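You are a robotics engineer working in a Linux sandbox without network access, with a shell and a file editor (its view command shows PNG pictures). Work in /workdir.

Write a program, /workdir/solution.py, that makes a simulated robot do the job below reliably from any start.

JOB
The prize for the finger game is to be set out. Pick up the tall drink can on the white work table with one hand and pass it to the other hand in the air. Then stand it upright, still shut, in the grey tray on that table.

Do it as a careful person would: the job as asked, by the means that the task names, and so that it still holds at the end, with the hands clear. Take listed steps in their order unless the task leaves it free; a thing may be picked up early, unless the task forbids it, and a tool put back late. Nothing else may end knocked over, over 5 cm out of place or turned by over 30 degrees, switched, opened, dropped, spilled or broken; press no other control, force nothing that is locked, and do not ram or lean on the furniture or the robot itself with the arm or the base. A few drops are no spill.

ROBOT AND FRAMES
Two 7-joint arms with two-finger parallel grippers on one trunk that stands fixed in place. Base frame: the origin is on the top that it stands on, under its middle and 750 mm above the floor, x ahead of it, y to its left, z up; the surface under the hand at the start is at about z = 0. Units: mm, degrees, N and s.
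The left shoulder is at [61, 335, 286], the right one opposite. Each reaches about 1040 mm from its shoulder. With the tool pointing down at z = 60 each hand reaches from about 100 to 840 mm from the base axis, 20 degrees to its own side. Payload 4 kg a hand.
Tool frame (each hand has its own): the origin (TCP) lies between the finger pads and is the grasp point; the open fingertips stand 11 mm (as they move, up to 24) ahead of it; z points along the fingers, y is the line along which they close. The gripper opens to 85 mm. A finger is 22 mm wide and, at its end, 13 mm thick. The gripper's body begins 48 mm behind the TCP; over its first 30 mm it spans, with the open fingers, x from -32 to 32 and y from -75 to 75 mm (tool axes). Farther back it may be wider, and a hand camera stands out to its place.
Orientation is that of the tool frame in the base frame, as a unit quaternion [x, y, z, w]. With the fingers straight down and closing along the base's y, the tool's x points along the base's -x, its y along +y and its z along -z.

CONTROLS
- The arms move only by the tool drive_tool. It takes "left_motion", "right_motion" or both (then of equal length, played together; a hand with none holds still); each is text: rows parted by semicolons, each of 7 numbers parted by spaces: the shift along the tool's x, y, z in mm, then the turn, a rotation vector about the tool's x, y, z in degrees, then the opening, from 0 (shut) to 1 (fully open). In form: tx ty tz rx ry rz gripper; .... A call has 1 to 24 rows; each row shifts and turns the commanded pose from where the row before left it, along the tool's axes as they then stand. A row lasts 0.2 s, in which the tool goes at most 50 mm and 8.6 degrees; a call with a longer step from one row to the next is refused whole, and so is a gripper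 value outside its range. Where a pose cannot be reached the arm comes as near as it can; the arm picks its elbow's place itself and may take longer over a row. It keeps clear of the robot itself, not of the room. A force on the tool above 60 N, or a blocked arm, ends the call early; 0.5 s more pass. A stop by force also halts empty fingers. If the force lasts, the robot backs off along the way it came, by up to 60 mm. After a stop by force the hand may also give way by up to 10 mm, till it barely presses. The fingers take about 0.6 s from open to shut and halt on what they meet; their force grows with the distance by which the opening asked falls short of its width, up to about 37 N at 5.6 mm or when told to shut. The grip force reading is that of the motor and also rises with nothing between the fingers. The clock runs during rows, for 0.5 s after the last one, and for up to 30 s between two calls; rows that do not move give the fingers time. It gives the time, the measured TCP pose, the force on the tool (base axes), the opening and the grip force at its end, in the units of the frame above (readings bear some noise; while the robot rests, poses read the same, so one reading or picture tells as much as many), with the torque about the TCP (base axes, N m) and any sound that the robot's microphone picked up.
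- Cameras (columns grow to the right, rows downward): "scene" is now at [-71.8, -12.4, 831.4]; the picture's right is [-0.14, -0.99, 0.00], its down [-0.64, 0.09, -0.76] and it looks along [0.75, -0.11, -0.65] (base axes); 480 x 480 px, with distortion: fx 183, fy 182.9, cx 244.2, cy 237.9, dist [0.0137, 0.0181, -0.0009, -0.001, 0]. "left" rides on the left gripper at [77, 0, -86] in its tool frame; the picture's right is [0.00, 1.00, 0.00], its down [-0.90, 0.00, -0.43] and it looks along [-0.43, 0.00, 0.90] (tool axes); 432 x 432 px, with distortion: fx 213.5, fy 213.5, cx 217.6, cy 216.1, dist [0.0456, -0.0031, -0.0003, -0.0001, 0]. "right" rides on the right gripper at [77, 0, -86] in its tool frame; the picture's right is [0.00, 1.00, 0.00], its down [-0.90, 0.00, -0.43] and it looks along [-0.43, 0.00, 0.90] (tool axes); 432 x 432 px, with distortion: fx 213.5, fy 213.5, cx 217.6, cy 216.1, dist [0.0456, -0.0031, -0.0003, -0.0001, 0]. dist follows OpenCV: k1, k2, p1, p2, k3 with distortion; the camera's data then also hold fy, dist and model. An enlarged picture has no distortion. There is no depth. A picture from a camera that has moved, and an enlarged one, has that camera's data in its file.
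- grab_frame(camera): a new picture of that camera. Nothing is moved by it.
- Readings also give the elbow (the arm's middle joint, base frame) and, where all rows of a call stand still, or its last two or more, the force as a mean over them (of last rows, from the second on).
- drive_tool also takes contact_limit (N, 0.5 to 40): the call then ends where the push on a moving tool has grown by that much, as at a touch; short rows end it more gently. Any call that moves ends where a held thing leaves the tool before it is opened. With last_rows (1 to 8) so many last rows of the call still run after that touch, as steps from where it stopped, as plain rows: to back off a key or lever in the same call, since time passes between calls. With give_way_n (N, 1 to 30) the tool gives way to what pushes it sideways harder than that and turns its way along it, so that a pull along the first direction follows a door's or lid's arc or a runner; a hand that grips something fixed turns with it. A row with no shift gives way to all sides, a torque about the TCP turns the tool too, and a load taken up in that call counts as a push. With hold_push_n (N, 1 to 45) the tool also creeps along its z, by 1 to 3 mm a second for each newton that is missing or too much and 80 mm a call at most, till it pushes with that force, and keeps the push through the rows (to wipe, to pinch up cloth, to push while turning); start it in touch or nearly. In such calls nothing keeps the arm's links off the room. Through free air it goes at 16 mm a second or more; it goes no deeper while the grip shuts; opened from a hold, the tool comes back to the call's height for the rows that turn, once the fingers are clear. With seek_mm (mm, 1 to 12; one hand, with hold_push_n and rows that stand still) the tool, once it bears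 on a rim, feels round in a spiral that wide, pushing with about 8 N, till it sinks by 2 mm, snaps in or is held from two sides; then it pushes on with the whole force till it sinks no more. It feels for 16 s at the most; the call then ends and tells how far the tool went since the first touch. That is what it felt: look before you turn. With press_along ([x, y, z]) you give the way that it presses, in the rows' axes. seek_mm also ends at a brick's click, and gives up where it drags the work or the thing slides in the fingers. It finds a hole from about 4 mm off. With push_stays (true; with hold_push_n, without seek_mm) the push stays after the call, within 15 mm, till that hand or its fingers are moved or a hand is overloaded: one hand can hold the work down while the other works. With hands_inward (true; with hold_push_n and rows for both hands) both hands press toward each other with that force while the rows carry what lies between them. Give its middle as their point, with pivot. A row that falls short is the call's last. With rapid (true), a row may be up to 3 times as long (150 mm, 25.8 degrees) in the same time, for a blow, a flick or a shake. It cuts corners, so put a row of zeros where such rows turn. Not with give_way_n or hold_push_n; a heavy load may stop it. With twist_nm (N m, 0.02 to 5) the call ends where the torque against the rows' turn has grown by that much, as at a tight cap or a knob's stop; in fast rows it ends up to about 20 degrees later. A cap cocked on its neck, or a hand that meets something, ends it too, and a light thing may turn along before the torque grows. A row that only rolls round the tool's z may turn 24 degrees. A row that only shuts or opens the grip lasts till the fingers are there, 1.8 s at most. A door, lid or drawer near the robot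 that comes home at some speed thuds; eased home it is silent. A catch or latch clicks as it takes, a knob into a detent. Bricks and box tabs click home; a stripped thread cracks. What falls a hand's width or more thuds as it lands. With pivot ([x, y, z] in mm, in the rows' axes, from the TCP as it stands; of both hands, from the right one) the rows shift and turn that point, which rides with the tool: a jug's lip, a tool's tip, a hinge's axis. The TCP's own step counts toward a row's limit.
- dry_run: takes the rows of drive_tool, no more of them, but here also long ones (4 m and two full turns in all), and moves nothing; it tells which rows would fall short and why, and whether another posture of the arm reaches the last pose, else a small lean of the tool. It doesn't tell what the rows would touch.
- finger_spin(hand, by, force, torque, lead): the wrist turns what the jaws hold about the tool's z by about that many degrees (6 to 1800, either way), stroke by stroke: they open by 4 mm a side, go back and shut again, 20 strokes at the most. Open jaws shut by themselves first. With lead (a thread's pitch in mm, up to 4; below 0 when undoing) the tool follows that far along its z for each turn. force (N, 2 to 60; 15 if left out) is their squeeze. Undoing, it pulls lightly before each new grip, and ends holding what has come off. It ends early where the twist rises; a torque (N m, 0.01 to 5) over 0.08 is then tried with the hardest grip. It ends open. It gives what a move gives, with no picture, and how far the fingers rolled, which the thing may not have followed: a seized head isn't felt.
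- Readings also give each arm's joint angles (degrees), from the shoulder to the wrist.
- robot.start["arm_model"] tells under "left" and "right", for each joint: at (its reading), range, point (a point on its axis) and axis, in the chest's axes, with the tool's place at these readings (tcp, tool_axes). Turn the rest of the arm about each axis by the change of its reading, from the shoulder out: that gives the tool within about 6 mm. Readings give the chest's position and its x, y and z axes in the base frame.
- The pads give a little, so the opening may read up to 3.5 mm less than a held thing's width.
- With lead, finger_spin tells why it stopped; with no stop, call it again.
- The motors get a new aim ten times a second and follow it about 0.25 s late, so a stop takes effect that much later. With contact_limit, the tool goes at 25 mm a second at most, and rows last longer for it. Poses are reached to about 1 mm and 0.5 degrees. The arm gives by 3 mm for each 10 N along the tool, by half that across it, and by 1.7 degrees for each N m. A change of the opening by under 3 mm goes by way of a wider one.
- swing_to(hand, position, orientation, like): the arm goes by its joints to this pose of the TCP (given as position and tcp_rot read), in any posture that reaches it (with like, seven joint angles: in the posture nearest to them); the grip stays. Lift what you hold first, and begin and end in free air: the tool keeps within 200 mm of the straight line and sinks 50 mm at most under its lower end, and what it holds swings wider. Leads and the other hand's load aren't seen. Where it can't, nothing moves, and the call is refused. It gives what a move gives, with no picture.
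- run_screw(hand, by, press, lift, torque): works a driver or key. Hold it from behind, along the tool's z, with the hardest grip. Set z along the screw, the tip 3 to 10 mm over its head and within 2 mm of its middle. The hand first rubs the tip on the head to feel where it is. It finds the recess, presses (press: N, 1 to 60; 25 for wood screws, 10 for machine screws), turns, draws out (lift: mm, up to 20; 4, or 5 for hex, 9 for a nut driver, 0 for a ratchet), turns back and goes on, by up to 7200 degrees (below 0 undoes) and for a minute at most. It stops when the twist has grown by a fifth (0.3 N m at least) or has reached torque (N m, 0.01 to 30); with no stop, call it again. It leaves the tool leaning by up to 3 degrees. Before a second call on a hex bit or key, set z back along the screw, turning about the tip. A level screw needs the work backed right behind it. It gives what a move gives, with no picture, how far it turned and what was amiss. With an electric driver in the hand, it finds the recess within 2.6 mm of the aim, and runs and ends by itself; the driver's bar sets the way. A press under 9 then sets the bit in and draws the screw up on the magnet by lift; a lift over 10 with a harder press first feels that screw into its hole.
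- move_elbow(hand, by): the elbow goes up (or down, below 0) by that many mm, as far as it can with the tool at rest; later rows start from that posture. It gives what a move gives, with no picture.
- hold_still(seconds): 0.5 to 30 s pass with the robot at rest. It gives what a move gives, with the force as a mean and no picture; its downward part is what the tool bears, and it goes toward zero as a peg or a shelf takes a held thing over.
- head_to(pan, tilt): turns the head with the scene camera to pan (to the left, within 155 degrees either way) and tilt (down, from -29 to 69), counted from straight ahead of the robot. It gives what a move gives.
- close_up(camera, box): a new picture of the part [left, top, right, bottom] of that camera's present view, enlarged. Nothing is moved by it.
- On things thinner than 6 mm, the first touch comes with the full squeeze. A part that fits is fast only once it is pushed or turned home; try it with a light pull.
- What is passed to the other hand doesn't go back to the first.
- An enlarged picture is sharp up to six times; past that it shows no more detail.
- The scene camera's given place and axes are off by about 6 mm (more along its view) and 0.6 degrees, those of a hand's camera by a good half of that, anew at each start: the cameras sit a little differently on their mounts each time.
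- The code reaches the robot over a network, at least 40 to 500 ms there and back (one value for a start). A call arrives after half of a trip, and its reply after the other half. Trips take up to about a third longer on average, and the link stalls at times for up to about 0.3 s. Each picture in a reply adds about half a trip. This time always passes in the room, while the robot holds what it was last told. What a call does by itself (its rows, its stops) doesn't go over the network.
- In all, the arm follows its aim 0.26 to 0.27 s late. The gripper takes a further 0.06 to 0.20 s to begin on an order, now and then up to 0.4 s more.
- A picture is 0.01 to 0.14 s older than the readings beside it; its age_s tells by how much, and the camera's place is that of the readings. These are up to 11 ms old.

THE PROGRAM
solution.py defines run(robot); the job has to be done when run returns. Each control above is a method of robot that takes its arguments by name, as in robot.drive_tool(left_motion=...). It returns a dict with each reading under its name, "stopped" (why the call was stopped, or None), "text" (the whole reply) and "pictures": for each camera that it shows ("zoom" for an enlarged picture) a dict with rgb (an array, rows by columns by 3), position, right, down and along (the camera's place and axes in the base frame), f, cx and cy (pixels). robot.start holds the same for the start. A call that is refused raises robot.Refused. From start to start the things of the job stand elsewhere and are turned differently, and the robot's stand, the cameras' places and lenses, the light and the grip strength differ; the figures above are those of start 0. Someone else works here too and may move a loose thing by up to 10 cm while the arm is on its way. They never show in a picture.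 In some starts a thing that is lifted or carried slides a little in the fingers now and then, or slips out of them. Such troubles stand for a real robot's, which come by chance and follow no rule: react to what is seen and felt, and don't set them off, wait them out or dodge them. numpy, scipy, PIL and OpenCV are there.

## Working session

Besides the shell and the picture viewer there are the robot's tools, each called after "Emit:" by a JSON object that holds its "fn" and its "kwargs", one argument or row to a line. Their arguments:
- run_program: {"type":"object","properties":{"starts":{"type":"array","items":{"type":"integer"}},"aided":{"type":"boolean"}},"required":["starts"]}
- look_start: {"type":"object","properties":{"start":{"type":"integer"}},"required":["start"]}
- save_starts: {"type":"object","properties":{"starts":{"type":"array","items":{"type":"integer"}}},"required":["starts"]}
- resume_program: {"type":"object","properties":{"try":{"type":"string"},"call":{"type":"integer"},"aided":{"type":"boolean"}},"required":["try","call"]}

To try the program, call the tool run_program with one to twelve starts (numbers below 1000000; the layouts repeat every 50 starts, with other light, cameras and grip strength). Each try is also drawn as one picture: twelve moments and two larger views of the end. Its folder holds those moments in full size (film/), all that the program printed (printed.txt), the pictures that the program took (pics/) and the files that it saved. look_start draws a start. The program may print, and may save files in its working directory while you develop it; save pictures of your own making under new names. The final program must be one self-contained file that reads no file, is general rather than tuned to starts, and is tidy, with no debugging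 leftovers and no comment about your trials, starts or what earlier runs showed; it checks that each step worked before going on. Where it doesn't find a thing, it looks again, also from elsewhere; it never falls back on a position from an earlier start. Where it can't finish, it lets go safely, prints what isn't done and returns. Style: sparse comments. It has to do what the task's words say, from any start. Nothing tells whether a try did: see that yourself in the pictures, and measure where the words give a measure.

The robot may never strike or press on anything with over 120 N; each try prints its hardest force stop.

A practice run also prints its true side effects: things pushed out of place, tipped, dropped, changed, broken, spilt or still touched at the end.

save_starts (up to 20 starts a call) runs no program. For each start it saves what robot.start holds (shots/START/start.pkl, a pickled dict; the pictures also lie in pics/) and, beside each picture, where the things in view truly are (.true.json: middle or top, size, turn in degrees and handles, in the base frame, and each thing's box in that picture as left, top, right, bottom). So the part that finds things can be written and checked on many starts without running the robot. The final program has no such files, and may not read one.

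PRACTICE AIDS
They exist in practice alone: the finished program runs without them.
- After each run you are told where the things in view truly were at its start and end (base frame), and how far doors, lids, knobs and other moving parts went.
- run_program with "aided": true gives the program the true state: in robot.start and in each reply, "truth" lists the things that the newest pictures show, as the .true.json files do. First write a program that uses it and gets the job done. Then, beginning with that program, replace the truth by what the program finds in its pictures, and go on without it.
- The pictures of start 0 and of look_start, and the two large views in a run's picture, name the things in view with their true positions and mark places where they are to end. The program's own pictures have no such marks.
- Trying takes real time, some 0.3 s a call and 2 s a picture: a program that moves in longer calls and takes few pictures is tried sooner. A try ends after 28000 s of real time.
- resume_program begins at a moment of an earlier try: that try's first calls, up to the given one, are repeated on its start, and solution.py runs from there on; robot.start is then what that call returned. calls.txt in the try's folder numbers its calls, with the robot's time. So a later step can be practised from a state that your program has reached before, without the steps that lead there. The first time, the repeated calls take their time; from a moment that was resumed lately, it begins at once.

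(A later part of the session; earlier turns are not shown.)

Emit:
{"fn": "run_program", "kwargs": {
  "starts": [30,31,32,33,34,35,36,37,38,39]
}}

```text
start 30: the program ran to its end; ended at 137 s after 86 calls; force stops 0; side effects: none; picture: runs/016_start30/film.png
truly, at the start (base frame, mm): beer can middle [797.0, 43.0, 84.0], turned 18.0 degrees; print tray top [510.0, 161.0, 3.0], turned -90.0 degrees; sponge middle [385.0, -285.0, 16.0]; pliers middle [238.0, -157.0, 8.0], turned -20.0 degrees; printed block middle [385.0, 110.0, 11.0], turned -86.0 degrees; tumbler middle [500.0, -400.0, 46.0], turned -90.0 degrees; sanding block middle [210.0, -270.0, 15.0], turned 5.0 degrees; kitchen scale middle [260.0, 310.0, 9.0], turned -90.0 degrees; scrap cup middle [340.0, -420.0, 33.0], turned -90.0 degrees; support scrap middle [357.0, -420.0, 10.0], turned -10.0 degrees; support scrap middle [332.0, -434.0, 10.0], turned -50.0 degrees; kitchen scale tare button middle [174.0, 255.0, 19.0], slid to -0.0 (shut 0.0, open 2.0); printed gear middle [238.0, 75.0, 9.0], turned -73.0 degrees; printed gear middle [210.0, 120.0, 9.0], turned -90.0 degrees; hex key middle [250.0, 510.0, 3.0], turned -10.0 degrees; marker pen middle [195.0, -410.0, 9.0], turned -78.0 degrees
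truly, at the end (base frame, mm): beer can middle [517.0, 156.0, 88.0], turned 73.0 degrees; print tray top [510.0, 161.0, 3.0], turned -90.0 degrees; ring pull middle [516.0, 156.0, 169.0], turned 73.0 degrees; tumbler middle [500.0, -400.0, 46.0], turned -90.0 degrees; kitchen scale middle [260.0, 310.0, 9.0], turned -90.0 degrees; printed block middle [385.0, 110.0, 11.0], turned -86.0 degrees; sponge middle [385.0, -285.0, 16.0]; kitchen scale tare button middle [174.0, 255.0, 19.0], slid to -0.0 (shut 0.0, open 2.0); glue stick middle [530.0, -520.0, 49.0], turned -90.0 degrees; printed gear middle [210.0, 120.0, 9.0], turned -90.0 degrees; hex key middle [250.0, 510.0, 3.0], turned -10.0 degrees; printed gear middle [238.0, 75.0, 9.0], turned -73.0 degrees; scrap cup middle [340.0, -420.0, 33.0], turned -90.0 degrees; printed gear middle [190.0, 68.0, 9.0], turned -56.0 degrees; bed cleaner bottle middle [490.0, -660.0, 112.0], turned 70.0 degrees
truly, parts that move: kitchen scale tare button slides from 0 (shut) to 2 (open) mm: -0 at the start, -0 to -0 on the way, -0 at the end; bed cleaner bottle trigger turns from 0 (shut) to 20 (open) degrees: -0 at the start, -0 to -0 on the way, -0 at the end
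The can was passed from the right hand to the left and stands in the tray.

start 31: the program ran to its end; ended at 109 s after 86 calls; force stops 0; side effects: none; picture: runs/016_start31/film.png
truly, at the start (base frame, mm): beer can middle [751.0, -3.0, 84.0], turned 175.0 degrees; print tray top [510.0, 161.0, 3.0], turned -90.0 degrees; sponge middle [385.0, -285.0, 16.0]; printed block middle [385.0, 110.0, 11.0], turned -86.0 degrees; pliers middle [238.0, -158.0, 8.0], turned -20.0 degrees; kitchen scale middle [260.0, 310.0, 9.0], turned -90.0 degrees; ring pull middle [751.0, -4.0, 165.0], turned 175.0 degrees; tumbler middle [500.0, -400.0, 46.0], turned -90.0 degrees; sanding block middle [210.0, -270.0, 15.0], turned 5.0 degrees; printed gear middle [238.0, 75.0, 9.0], turned -73.0 degrees; kitchen scale tare button middle [174.0, 255.0, 19.0], slid to -0.0 (shut 0.0, open 2.0); scrap cup middle [340.0, -420.0, 33.0], turned -90.0 degrees; printed gear middle [210.0, 120.0, 9.0], turned -90.0 degrees; support scrap middle [357.0, -420.0, 10.0], turned -10.0 degrees; printed gear middle [190.0, 68.0, 9.0], turned -56.0 degrees; hex key middle [250.0, 510.0, 3.0], turned -10.0 degrees
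truly, at the end (base frame, mm): beer can middle [505.0, 162.0, 88.0], turned -134.0 degrees; print tray top [510.0, 161.0, 3.0], turned -90.0 degrees; ring pull middle [505.0, 162.0, 169.0], turned -134.0 degrees; tumbler middle [500.0, -400.0, 46.0], turned -90.0 degrees; kitchen scale middle [260.0, 310.0, 9.0], turned -90.0 degrees; printed block middle [385.0, 110.0, 11.0], turned -86.0 degrees; sponge middle [385.0, -285.0, 16.0]; kitchen scale tare button middle [174.0, 255.0, 19.0], slid to -0.0 (shut 0.0, open 2.0); glue stick middle [530.0, -520.0, 49.0], turned -90.0 degrees; printed gear middle [210.0, 120.0, 9.0], turned -90.0 degrees; hex key middle [250.0, 510.0, 3.0], turned -10.0 degrees; printed gear middle [238.0, 75.0, 9.0], turned -73.0 degrees; scrap cup middle [340.0, -420.0, 33.0], turned -90.0 degrees; printed gear middle [190.0, 68.0, 9.0], turned -56.0 degrees; bed cleaner bottle middle [490.0, -660.0, 112.0], turned 70.0 degrees
truly, parts that move: kitchen scale tare button slides from 0 (shut) to 2 (open) mm: -0 at the start, -0 to -0 on the way, -0 at the end; bed cleaner bottle trigger turns from 0 (shut) to 20 (open) degrees: -0 at the start, -0 to -0 on the way, -0 at the end
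The can was passed from the right hand to the left and stands in the tray.

start 32: the program ran to its end; ended at 137 s after 123 calls; force stops 0; side effects: none; picture: runs/016_start32/film.png
truly, at the start (base frame, mm): beer can middle [782.0, 30.0, 84.0], turned 76.0 degrees; print tray top [510.0, 211.0, 3.0], turned -90.0 degrees; printed block middle [385.0, 160.0, 11.0], turned -86.0 degrees; sponge middle [385.0, -235.0, 16.0]; kitchen scale middle [260.0, 360.0, 9.0], turned -90.0 degrees; printed gear middle [238.0, 125.0, 9.0], turned -73.0 degrees; pliers middle [238.0, -108.0, 8.0], turned -20.0 degrees; ring pull middle [781.0, 30.0, 165.0], turned 76.0 degrees; printed gear middle [210.0, 170.0, 9.0], turned -90.0 degrees; tumbler middle [500.0, -350.0, 46.0], turned -90.0 degrees; kitchen scale tare button middle [174.0, 305.0, 19.0], slid to -0.0 (shut 0.0, open 2.0); sanding block middle [210.0, -220.0, 15.0], turned 5.0 degrees; printed gear middle [190.0, 118.0, 9.0], turned -56.0 degrees; scrap cup middle [340.0, -370.0, 33.0], turned -90.0 degrees; support scrap middle [357.0, -370.0, 10.0], turned -10.0 degrees; support scrap middle [332.0, -384.0, 10.0], turned -50.0 degrees
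truly, at the end (base frame, mm): beer can middle [517.0, 214.0, 88.0], turned 130.0 degrees; print tray top [510.0, 211.0, 3.0], turned -90.0 degrees; ring pull middle [517.0, 213.0, 169.0], turned 130.0 degrees; tumbler middle [500.0, -350.0, 46.0], turned -90.0 degrees; kitchen scale middle [260.0, 360.0, 9.0], turned -90.0 degrees; printed block middle [385.0, 160.0, 11.0], turned -86.0 degrees; glue stick middle [530.0, -470.0, 49.0], turned -90.0 degrees; sponge middle [385.0, -235.0, 16.0]; kitchen scale tare button middle [174.0, 305.0, 19.0], slid to -0.0 (shut 0.0, open 2.0); printed gear middle [210.0, 170.0, 9.0], turned -90.0 degrees; support scrap middle [357.0, -370.0, 10.0], turned -10.0 degrees; scrap cup middle [340.0, -370.0, 33.0], turned -90.0 degrees; printed gear middle [238.0, 125.0, 9.0], turned -73.0 degrees; hex key middle [250.0, 560.0, 3.0], turned -10.0 degrees; printed gear middle [190.0, 118.0, 9.0], turned -56.0 degrees; bed cleaner bottle middle [490.0, -610.0, 112.0], turned 70.0 degrees
truly, parts that move: kitchen scale tare button slides from 0 (shut) to 2 (open) mm: -0 at the start, -0 to -0 on the way, -0 at the end; bed cleaner bottle trigger turns from 0 (shut) to 20 (open) degrees: -0 at the start, -0 to -0 on the way, -0 at the end
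Taking it up again: the can slipped out of the right hand.
The can was passed from the right hand to the left and stands in the tray.

start 33: the program ran to its end; ended at 133 s after 90 calls; force stops 0; side effects: none; picture: runs/016_start33/film.png
truly, at the start (base frame, mm): beer can middle [842.0, -156.0, 84.0], turned 72.0 degrees; print tray top [510.0, 211.0, 3.0], turned -90.0 degrees; printed block middle [385.0, 160.0, 11.0], turned -86.0 degrees; tumbler middle [500.0, -350.0, 46.0], turned -90.0 degrees; sponge middle [385.0, -235.0, 16.0]; kitchen scale middle [260.0, 360.0, 9.0], turned -90.0 degrees; scrap cup middle [340.0, -370.0, 33.0], turned -90.0 degrees; glue stick middle [530.0, -470.0, 49.0], turned -90.0 degrees; support scrap middle [357.0, -370.0, 10.0], turned -10.0 degrees; printed gear middle [238.0, 125.0, 9.0], turned -73.0 degrees; support scrap middle [332.0, -356.0, 10.0], turned -90.0 degrees; printed gear middle [210.0, 170.0, 9.0], turned -90.0 degrees; support scrap middle [332.0, -384.0, 10.0], turned -50.0 degrees; printed gear middle [190.0, 118.0, 9.0], turned -56.0 degrees; ring pull middle [841.0, -156.0, 165.0], turned 72.0 degrees; bed cleaner bottle trigger middle [479.0, -639.0, 180.0], turned to -0.0 degrees (shut 0.0, open 20.0)
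truly, at the end (base frame, mm): beer can middle [511.0, 210.0, 88.0], turned 145.0 degrees; print tray top [510.0, 211.0, 3.0], turned -90.0 degrees; ring pull middle [511.0, 210.0, 169.0], turned 145.0 degrees; tumbler middle [500.0, -350.0, 46.0], turned -90.0 degrees; kitchen scale middle [260.0, 360.0, 9.0], turned -90.0 degrees; printed block middle [385.0, 160.0, 11.0], turned -86.0 degrees; glue stick middle [530.0, -470.0, 49.0], turned -90.0 degrees; sponge middle [385.0, -235.0, 16.0]; kitchen scale tare button middle [174.0, 305.0, 19.0], slid to -0.0 (shut 0.0, open 2.0); printed gear middle [210.0, 170.0, 9.0], turned -90.0 degrees; printed gear middle [238.0, 125.0, 9.0], turned -73.0 degrees; scrap cup middle [340.0, -370.0, 33.0], turned -90.0 degrees; hex key middle [250.0, 560.0, 3.0], turned -10.0 degrees; printed gear middle [190.0, 118.0, 9.0], turned -56.0 degrees; bed cleaner bottle middle [490.0, -610.0, 112.0], turned 70.0 degrees; bed cleaner bottle trigger middle [479.0, -639.0, 180.0], turned to -0.0 degrees (shut 0.0, open 20.0)
truly, parts that move: bed cleaner bottle trigger turns from 0 (shut) to 20 (open) degrees: -0 at the start, -0 to -0 on the way, -0 at the end; kitchen scale tare button slides from 0 (shut) to 2 (open) mm: -0 at the start, -0 to -0 on the way, -0 at the end
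The can was passed from the right hand to the left and stands in the tray.

start 34: the program ran to its end; ended at 104 s after 88 calls; force stops 0; side effects: none; picture: runs/016_start34/film.png
truly, at the start (base frame, mm): beer can middle [819.0, -211.0, 84.0], turned -167.0 degrees; print tray top [510.0, 161.0, 3.0], turned -90.0 degrees; printed block middle [385.0, 110.0, 11.0], turned -86.0 degrees; sponge middle [385.0, -285.0, 16.0]; tumbler middle [500.0, -400.0, 46.0], turned -90.0 degrees; scrap cup middle [340.0, -420.0, 33.0], turned -90.0 degrees; support scrap middle [357.0, -420.0, 10.0], turned -10.0 degrees; kitchen scale middle [260.0, 310.0, 9.0], turned -90.0 degrees; support scrap middle [332.0, -406.0, 10.0], turned -90.0 degrees; ring pull middle [819.0, -212.0, 165.0], turned -167.0 degrees; glue stick middle [530.0, -520.0, 49.0], turned -90.0 degrees; support scrap middle [332.0, -434.0, 10.0], turned -50.0 degrees; printed gear middle [238.0, 75.0, 9.0], turned -73.0 degrees; printed gear middle [210.0, 120.0, 9.0], turned -90.0 degrees; sanding block middle [210.0, -270.0, 15.0], turned 5.0 degrees; pliers middle [238.0, -157.0, 8.0], turned -20.0 degrees
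truly, at the end (base frame, mm): beer can middle [498.0, 152.0, 88.0], turned -100.0 degrees; print tray top [510.0, 161.0, 3.0], turned -90.0 degrees; ring pull middle [499.0, 152.0, 169.0], turned -100.0 degrees; tumbler middle [500.0, -400.0, 46.0], turned -90.0 degrees; kitchen scale middle [260.0, 310.0, 9.0], turned -90.0 degrees; printed block middle [385.0, 110.0, 11.0], turned -86.0 degrees; sponge middle [385.0, -285.0, 16.0]; kitchen scale tare button middle [174.0, 255.0, 19.0], slid to -0.0 (shut 0.0, open 2.0); glue stick middle [530.0, -520.0, 49.0], turned -90.0 degrees; printed gear middle [210.0, 120.0, 9.0], turned -90.0 degrees; printed gear middle [238.0, 75.0, 9.0], turned -73.0 degrees; hex key middle [250.0, 510.0, 3.0], turned -10.0 degrees; scrap cup middle [340.0, -420.0, 33.0], turned -90.0 degrees; printed gear middle [190.0, 68.0, 9.0], turned -56.0 degrees
truly, parts that move: bed cleaner bottle trigger turns from 0 (shut) to 20 (open) degrees: -0 at the start, -0 to -0 on the way, -0 at the end; kitchen scale tare button slides from 0 (shut) to 2 (open) mm: -0 at the start, -0 to -0 on the way, -0 at the end
The can was passed from the right hand to the left and stands in the tray.

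start 35: the program ran to its end; ended at 113 s after 85 calls; force stops 0; side effects: none; picture: runs/016_start35/film.png
truly, at the start (base frame, mm): beer can middle [759.0, 52.0, 84.0], turned 18.0 degrees; print tray top [560.0, 111.0, 3.0], turned -90.0 degrees; kitchen scale middle [310.0, 260.0, 9.0], turned -90.0 degrees; printed block middle [435.0, 60.0, 11.0], turned -86.0 degrees; pliers middle [288.0, -208.0, 8.0], turned -20.0 degrees; ring pull middle [759.0, 52.0, 165.0], turned 18.0 degrees; sponge middle [435.0, -335.0, 16.0]; printed gear middle [288.0, 25.0, 9.0], turned -73.0 degrees; hex key middle [300.0, 460.0, 3.0], turned -10.0 degrees; printed gear middle [240.0, 18.0, 9.0], turned -56.0 degrees; printed gear middle [260.0, 70.0, 9.0], turned -90.0 degrees; sanding block middle [260.0, -320.0, 15.0], turned 5.0 degrees; tumbler middle [550.0, -450.0, 46.0], turned -90.0 degrees; scrap cup middle [390.0, -470.0, 33.0], turned -90.0 degrees
truly, at the end (base frame, mm): beer can middle [570.0, 111.0, 88.0], turned 74.0 degrees; print tray top [560.0, 111.0, 3.0], turned -90.0 degrees; ring pull middle [569.0, 111.0, 169.0], turned 74.0 degrees; kitchen scale middle [310.0, 260.0, 9.0], turned -90.0 degrees; printed block middle [435.0, 60.0, 11.0], turned -86.0 degrees; sponge middle [435.0, -335.0, 16.0]; tumbler middle [550.0, -450.0, 46.0], turned -90.0 degrees; kitchen scale tare button middle [224.0, 205.0, 19.0], slid to -0.0 (shut 0.0, open 2.0); printed gear middle [260.0, 70.0, 9.0], turned -90.0 degrees; hex key middle [300.0, 460.0, 3.0], turned -10.0 degrees; printed gear middle [288.0, 25.0, 9.0], turned -73.0 degrees; scrap cup middle [390.0, -470.0, 33.0], turned -90.0 degrees; glue stick middle [580.0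, -570.0, 49.0], turned -90.0 degrees; printed gear middle [240.0, 18.0, 9.0], turned -56.0 degrees; pliers middle [288.0, -208.0, 8.0], turned -20.0 degrees; sanding block middle [260.0, -320.0, 15.0], turned 5.0 degrees
truly, parts that move: kitchen scale tare button slides from 0 (shut) to 2 (open) mm: -0 at the start, -0 to -0 on the way, -0 at the end
The can was passed from the right hand to the left and stands in the tray.

start 36: the program ran to its end; ended at 109 s after 85 calls; force stops 0; side effects: none; picture: runs/016_start36/film.png
truly, at the start (base frame, mm): beer can middle [828.0, -75.0, 84.0], turned 20.0 degrees; print tray top [570.0, -2.0, 3.0], turned -96.0 degrees; sponge middle [385.0, -285.0, 16.0]; tumbler middle [500.0, -400.0, 46.0], turned -90.0 degrees; printed block middle [385.0, 110.0, 11.0], turned -86.0 degrees; scrap cup middle [340.0, -420.0, 33.0], turned -90.0 degrees; support scrap middle [357.0, -420.0, 10.0], turned -10.0 degrees; support scrap middle [332.0, -406.0, 10.0], turned -90.0 degrees; support scrap middle [332.0, -434.0, 10.0], turned -50.0 degrees; glue stick middle [530.0, -520.0, 49.0], turned -90.0 degrees; printed gear middle [238.0, 75.0, 9.0], turned -73.0 degrees; pliers middle [238.0, -157.0, 8.0], turned -20.0 degrees; sanding block middle [210.0, -270.0, 15.0], turned 5.0 degrees; kitchen scale middle [260.0, 310.0, 9.0], turned -90.0 degrees; printed gear middle [210.0, 120.0, 9.0], turned -90.0 degrees; kitchen scale tare button middle [174.0, 255.0, 19.0], slid to -0.0 (shut 0.0, open 2.0)
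truly, at the end (base frame, mm): beer can middle [574.0, -4.0, 88.0], turned 79.0 degrees; print tray top [570.0, -2.0, 3.0], turned -96.0 degrees; ring pull middle [573.0, -4.0, 169.0], turned 79.0 degrees; printed block middle [385.0, 110.0, 11.0], turned -86.0 degrees; tumbler middle [500.0, -400.0, 46.0], turned -90.0 degrees; printed gear middle [238.0, 75.0, 9.0], turned -73.0 degrees; glue stick middle [530.0, -520.0, 49.0], turned -90.0 degrees; printed gear middle [210.0, 120.0, 9.0], turned -90.0 degrees; kitchen scale middle [260.0, 310.0, 9.0], turned -90.0 degrees; printed gear middle [190.0, 68.0, 9.0], turned -56.0 degrees; sponge middle [385.0, -285.0, 16.0]; kitchen scale tare button middle [174.0, 255.0, 19.0], slid to -0.0 (shut 0.0, open 2.0)
truly, parts that move: kitchen scale tare button slides from 0 (shut) to 2 (open) mm: -0 at the start, -0 to -0 on the way, -0 at the end; bed cleaner bottle trigger turns from 0 (shut) to 20 (open) degrees: -0 at the start, -0 to -0 on the way, -0 at the end
The can was passed from the right hand to the left and stands in the tray.

start 37: the program ran to its end; ended at 103 s after 85 calls; force stops 0; side effects: none; picture: runs/016_start37/film.png
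truly, at the start (base frame, mm): beer can middle [665.0, -58.0, 84.0], turned 109.0 degrees; print tray top [510.0, 161.0, 3.0], turned -90.0 degrees; printed block middle [385.0, 110.0, 11.0], turned -86.0 degrees; sponge middle [385.0, -285.0, 16.0]; kitchen scale middle [260.0, 310.0, 9.0], turned -90.0 degrees; tumbler middle [500.0, -400.0, 46.0], turned -90.0 degrees; printed gear middle [210.0, 120.0, 9.0], turned -90.0 degrees; printed gear middle [238.0, 75.0, 9.0], turned -73.0 degrees; scrap cup middle [340.0, -420.0, 33.0], turned -90.0 degrees; support scrap middle [357.0, -420.0, 10.0], turned -10.0 degrees; printed gear middle [190.0, 68.0, 9.0], turned -56.0 degrees; support scrap middle [332.0, -406.0, 10.0], turned -90.0 degrees; glue stick middle [530.0, -520.0, 49.0], turned -90.0 degrees; support scrap middle [332.0, -434.0, 10.0], turned -50.0 degrees; sanding block middle [210.0, -270.0, 15.0], turned 5.0 degrees; pliers middle [238.0, -158.0, 8.0], turned -20.0 degrees
truly, at the end (base frame, mm): beer can middle [501.0, 159.0, 88.0], turned 155.0 degrees; print tray top [510.0, 161.0, 3.0], turned -90.0 degrees; ring pull middle [501.0, 158.0, 169.0], turned 155.0 degrees; kitchen scale middle [260.0, 310.0, 9.0], turned -90.0 degrees; tumbler middle [500.0, -400.0, 46.0], turned -90.0 degrees; printed block middle [385.0, 110.0, 11.0], turned -86.0 degrees; sponge middle [385.0, -285.0, 16.0]; kitchen scale tare button middle [174.0, 255.0, 19.0], slid to -0.0 (shut 0.0, open 2.0); glue stick middle [530.0, -520.0, 49.0], turned -90.0 degrees; printed gear middle [210.0, 120.0, 9.0], turned -90.0 degrees; hex key middle [250.0, 510.0, 3.0], turned -10.0 degrees; printed gear middle [238.0, 75.0, 9.0], turned -73.0 degrees; scrap cup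 middle [340.0, -420.0, 33.0], turned -90.0 degrees; printed gear middle [190.0, 68.0, 9.0], turned -56.0 degrees
truly, parts that move: bed cleaner bottle trigger turns from 0 (shut) to 20 (open) degrees: -0 at the start, -0 to -0 on the way, -0 at the end; kitchen scale tare button slides from 0 (shut) to 2 (open) mm: -0 at the start, -0 to -0 on the way, -0 at the end
The can was passed from the right hand to the left and stands in the tray.

start 38: the program ran to its end; ended at 114 s after 83 calls; force stops 0; side effects: none; picture: runs/016_start38/film.png
truly, at the start (base frame, mm): beer can middle [710.0, -75.0, 84.0], turned -36.0 degrees; print tray top [510.0, 161.0, 3.0], turned -90.0 degrees; sponge middle [385.0, -285.0, 16.0]; tumbler middle [500.0, -400.0, 46.0], turned -90.0 degrees; printed block middle [385.0, 110.0, 11.0], turned -86.0 degrees; scrap cup middle [340.0, -420.0, 33.0], turned -90.0 degrees; support scrap middle [357.0, -420.0, 10.0], turned -10.0 degrees; support scrap middle [332.0, -434.0, 10.0], turned -50.0 degrees; glue stick middle [530.0, -520.0, 49.0], turned -90.0 degrees; pliers middle [238.0, -157.0, 8.0], turned -20.0 degrees; sanding block middle [210.0, -270.0, 15.0], turned 5.0 degrees; printed gear middle [238.0, 75.0, 9.0], turned -73.0 degrees; kitchen scale middle [260.0, 310.0, 9.0], turned -90.0 degrees; printed gear middle [210.0, 120.0, 9.0], turned -90.0 degrees; printed gear middle [190.0, 68.0, 9.0], turned -56.0 degrees; marker pen middle [195.0, -410.0, 9.0], turned -78.0 degrees
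truly, at the end (base frame, mm): beer can middle [514.0, 158.0, 88.0], turned 21.0 degrees; print tray top [510.0, 161.0, 3.0], turned -90.0 degrees; ring pull middle [514.0, 159.0, 169.0], turned 21.0 degrees; tumbler middle [500.0, -400.0, 46.0], turned -90.0 degrees; kitchen scale middle [260.0, 310.0, 9.0], turned -90.0 degrees; printed block middle [385.0, 110.0, 11.0], turned -86.0 degrees; sponge middle [385.0, -285.0, 16.0]; kitchen scale tare button middle [174.0, 255.0, 19.0], slid to -0.0 (shut 0.0, open 2.0); glue stick middle [530.0, -520.0, 49.0], turned -90.0 degrees; printed gear middle [210.0, 120.0, 9.0], turned -90.0 degrees; hex key middle [250.0, 510.0, 3.0], turned -10.0 degrees; printed gear middle [238.0, 75.0, 9.0], turned -73.0 degrees; scrap cup middle [340.0, -420.0, 33.0], turned -90.0 degrees; printed gear middle [190.0, 68.0, 9.0], turned -56.0 degrees; bed cleaner bottle middle [490.0, -660.0, 112.0], turned 70.0 degrees
truly, parts that move: bed cleaner bottle trigger turns from 0 (shut) to 20 (open) degrees: -0 at the start, -0 to -0 on the way, -0 at the end; kitchen scale tare button slides from 0 (shut) to 2 (open) mm: -0 at the start, -0 to -0 on the way, -0 at the end
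The can was passed from the right hand to the left and stands in the tray.

start 39: the program ran to its end; ended at 102 s after 87 calls; force stops 0; side effects: none; picture: runs/016_start39/film.png
truly, at the start (base frame, mm): beer can middle [715.0, -12.0, 84.0], turned -60.0 degrees; print tray top [510.0, 161.0, 3.0], turned -90.0 degrees; sponge middle [385.0, -285.0, 16.0]; tumbler middle [500.0, -400.0, 46.0], turned -90.0 degrees; printed block middle [385.0, 110.0, 11.0], turned -86.0 degrees; scrap cup middle [340.0, -420.0, 33.0], turned -90.0 degrees; support scrap middle [357.0, -420.0, 10.0], turned -10.0 degrees; kitchen scale middle [260.0, 310.0, 9.0], turned -90.0 degrees; support scrap middle [332.0, -406.0, 10.0], turned -90.0 degrees; glue stick middle [530.0, -520.0, 49.0], turned -90.0 degrees; support scrap middle [332.0, -434.0, 10.0], turned -50.0 degrees; pliers middle [238.0, -158.0, 8.0], turned -20.0 degrees; sanding block middle [210.0, -270.0, 15.0], turned 5.0 degrees; printed gear middle [210.0, 120.0, 9.0], turned -90.0 degrees; printed gear middle [238.0, 75.0, 9.0], turned -73.0 degrees; hex key middle [250.0, 510.0, 3.0], turned -10.0 degrees
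truly, at the end (base frame, mm): beer can middle [499.0, 162.0, 88.0], turned -10.0 degrees; print tray top [510.0, 161.0, 3.0], turned -90.0 degrees; ring pull middle [499.0, 163.0, 169.0], turned -10.0 degrees; kitchen scale middle [260.0, 310.0, 9.0], turned -90.0 degrees; tumbler middle [500.0, -400.0, 46.0], turned -90.0 degrees; printed block middle [385.0, 110.0, 11.0], turned -86.0 degrees; sponge middle [385.0, -285.0, 16.0]; kitchen scale tare button middle [174.0, 255.0, 19.0], slid to -0.0 (shut 0.0, open 2.0); glue stick middle [530.0, -520.0, 49.0], turned -90.0 degrees; printed gear middle [210.0, 120.0, 9.0], turned -90.0 degrees; hex key middle [250.0, 510.0, 3.0], turned -10.0 degrees; printed gear middle [238.0, 75.0, 9.0], turned -73.0 degrees; scrap cup middle [340.0, -420.0, 33.0], turned -90.0 degrees; printed gear middle [190.0, 68.0, 9.0], turned -56.0 degrees
truly, parts that move: bed cleaner bottle trigger turns from 0 (shut) to 20 (open) degrees: -0 at the start, -0 to -0 on the way, -0 at the end; kitchen scale tare button slides from 0 (shut) to 2 (open) mm: -0 at the start, -0 to -0 on the way, -0 at the end
The can was passed from the right hand to the left and stands in the tray.
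```

View /workdir/runs/016_start32/film.png

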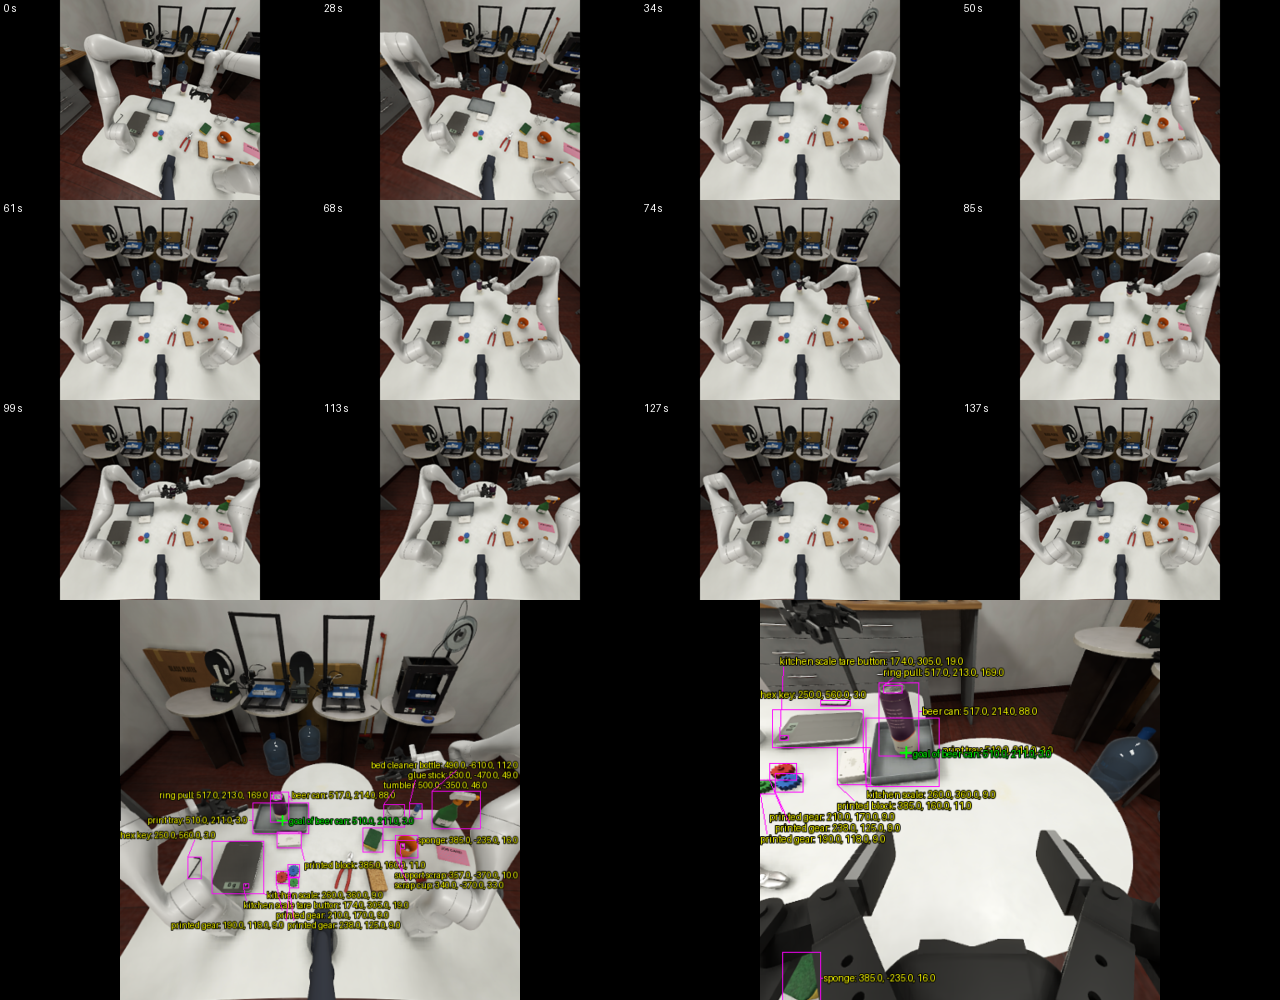

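```bash
cd /workdir/runs/016_start32; cat calls.txt | cut -c1-170 | sed -n 1,70p; ls film pics | head -60
```

```text
1 2.1 s drive_tool
2 3.4 s drive_tool
3 4.6 s drive_tool
4 15.8 s swing_to
5 16.5 s drive_tool
6 27.5 s swing_to
7 28.8 s head_to
8 28.8 s grab_frame
9 29.0 s close_up
10 29.1 s grab_frame
11 29.2 s grab_frame
12 33.7 s drive_tool
13 33.7 s close_up
14 33.9 s grab_frame
15 34.0 s grab_frame
16 35.9 s drive_tool
17 36.0 s close_up
18 36.1 s grab_frame
19 36.2 s grab_frame
20 38.5 s drive_tool
21 38.5 s close_up
22 38.7 s grab_frame
23 38.8 s grab_frame
24 42.2 s drive_tool
25 42.3 s close_up
26 42.4 s grab_frame
27 42.5 s grab_frame
28 45.1 s drive_tool
29 46.7 s drive_tool
30 46.7 s close_up
31 46.9 s grab_frame
32 47.0 s grab_frame
33 50.0 s drive_tool
34 52.1 s hold_still
35 53.9 s drive_tool
36 55.9 s drive_tool
37 57.0 s drive_tool
38 59.4 s drive_tool
39 60.2 s drive_tool
40 61.3 s head_to
41 61.3 s grab_frame
42 61.4 s close_up
43 61.6 s grab_frame
44 61.7 s grab_frame
45 65.9 s drive_tool
46 66.0 s close_up
47 66.1 s grab_frame
48 66.2 s grab_frame
49 67.9 s drive_tool
50 68.0 s close_up
51 68.2 s grab_frame
52 68.3 s grab_frame
53 70.2 s drive_tool
54 70.2 s close_up
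55 70.3 s grab_frame
56 70.5 s grab_frame
57 73.5 s drive_tool
58 73.6 s close_up
59 73.7 s grab_frame
60 73.8 s grab_frame
61 76.1 s drive_tool
62 77.7 s drive_tool
63 79.1 s drive_tool
64 79.2 s close_up
65 79.3 s grab_frame
66 79.4 s grab_frame
67 81.8 s drive_tool
68 81.9 s close_up
69 82.0 s grab_frame
70 82.1 s grab_frame
film:
00_0s.png
01_28s.png
02_34s.png
03_50s.png
04_61s.png
05_68s.png
06_74s.png
07_85s.png
08_99s.png
09_113s.png
10_127s.png
11_137s.png

pics:
000_left.json
000_left.png
000_right.json
000_right.png
000_scene.json
000_scene.png
010_scene.json
010_scene.png
011_zoom.json
011_zoom.png
012_left.json
012_left.png
013_right.json
013_right.png
015_zoom.json
015_zoom.png
016_left.json
016_left.png
018_right.json
018_right.png
020_zoom.json
020_zoom.png
021_left.json
021_left.png
022_right.json
022_right.png
024_zoom.json
024_zoom.png
025_left.json
025_left.png
026_right.json
026_right.png
029_zoom.json
029_zoom.png
030_left.json
030_left.png
031_right.json
031_right.png
034_zoom.json
034_zoom.png
035_left.json
035_left.png
036_right.json
036_right.png
048_scene.json
```

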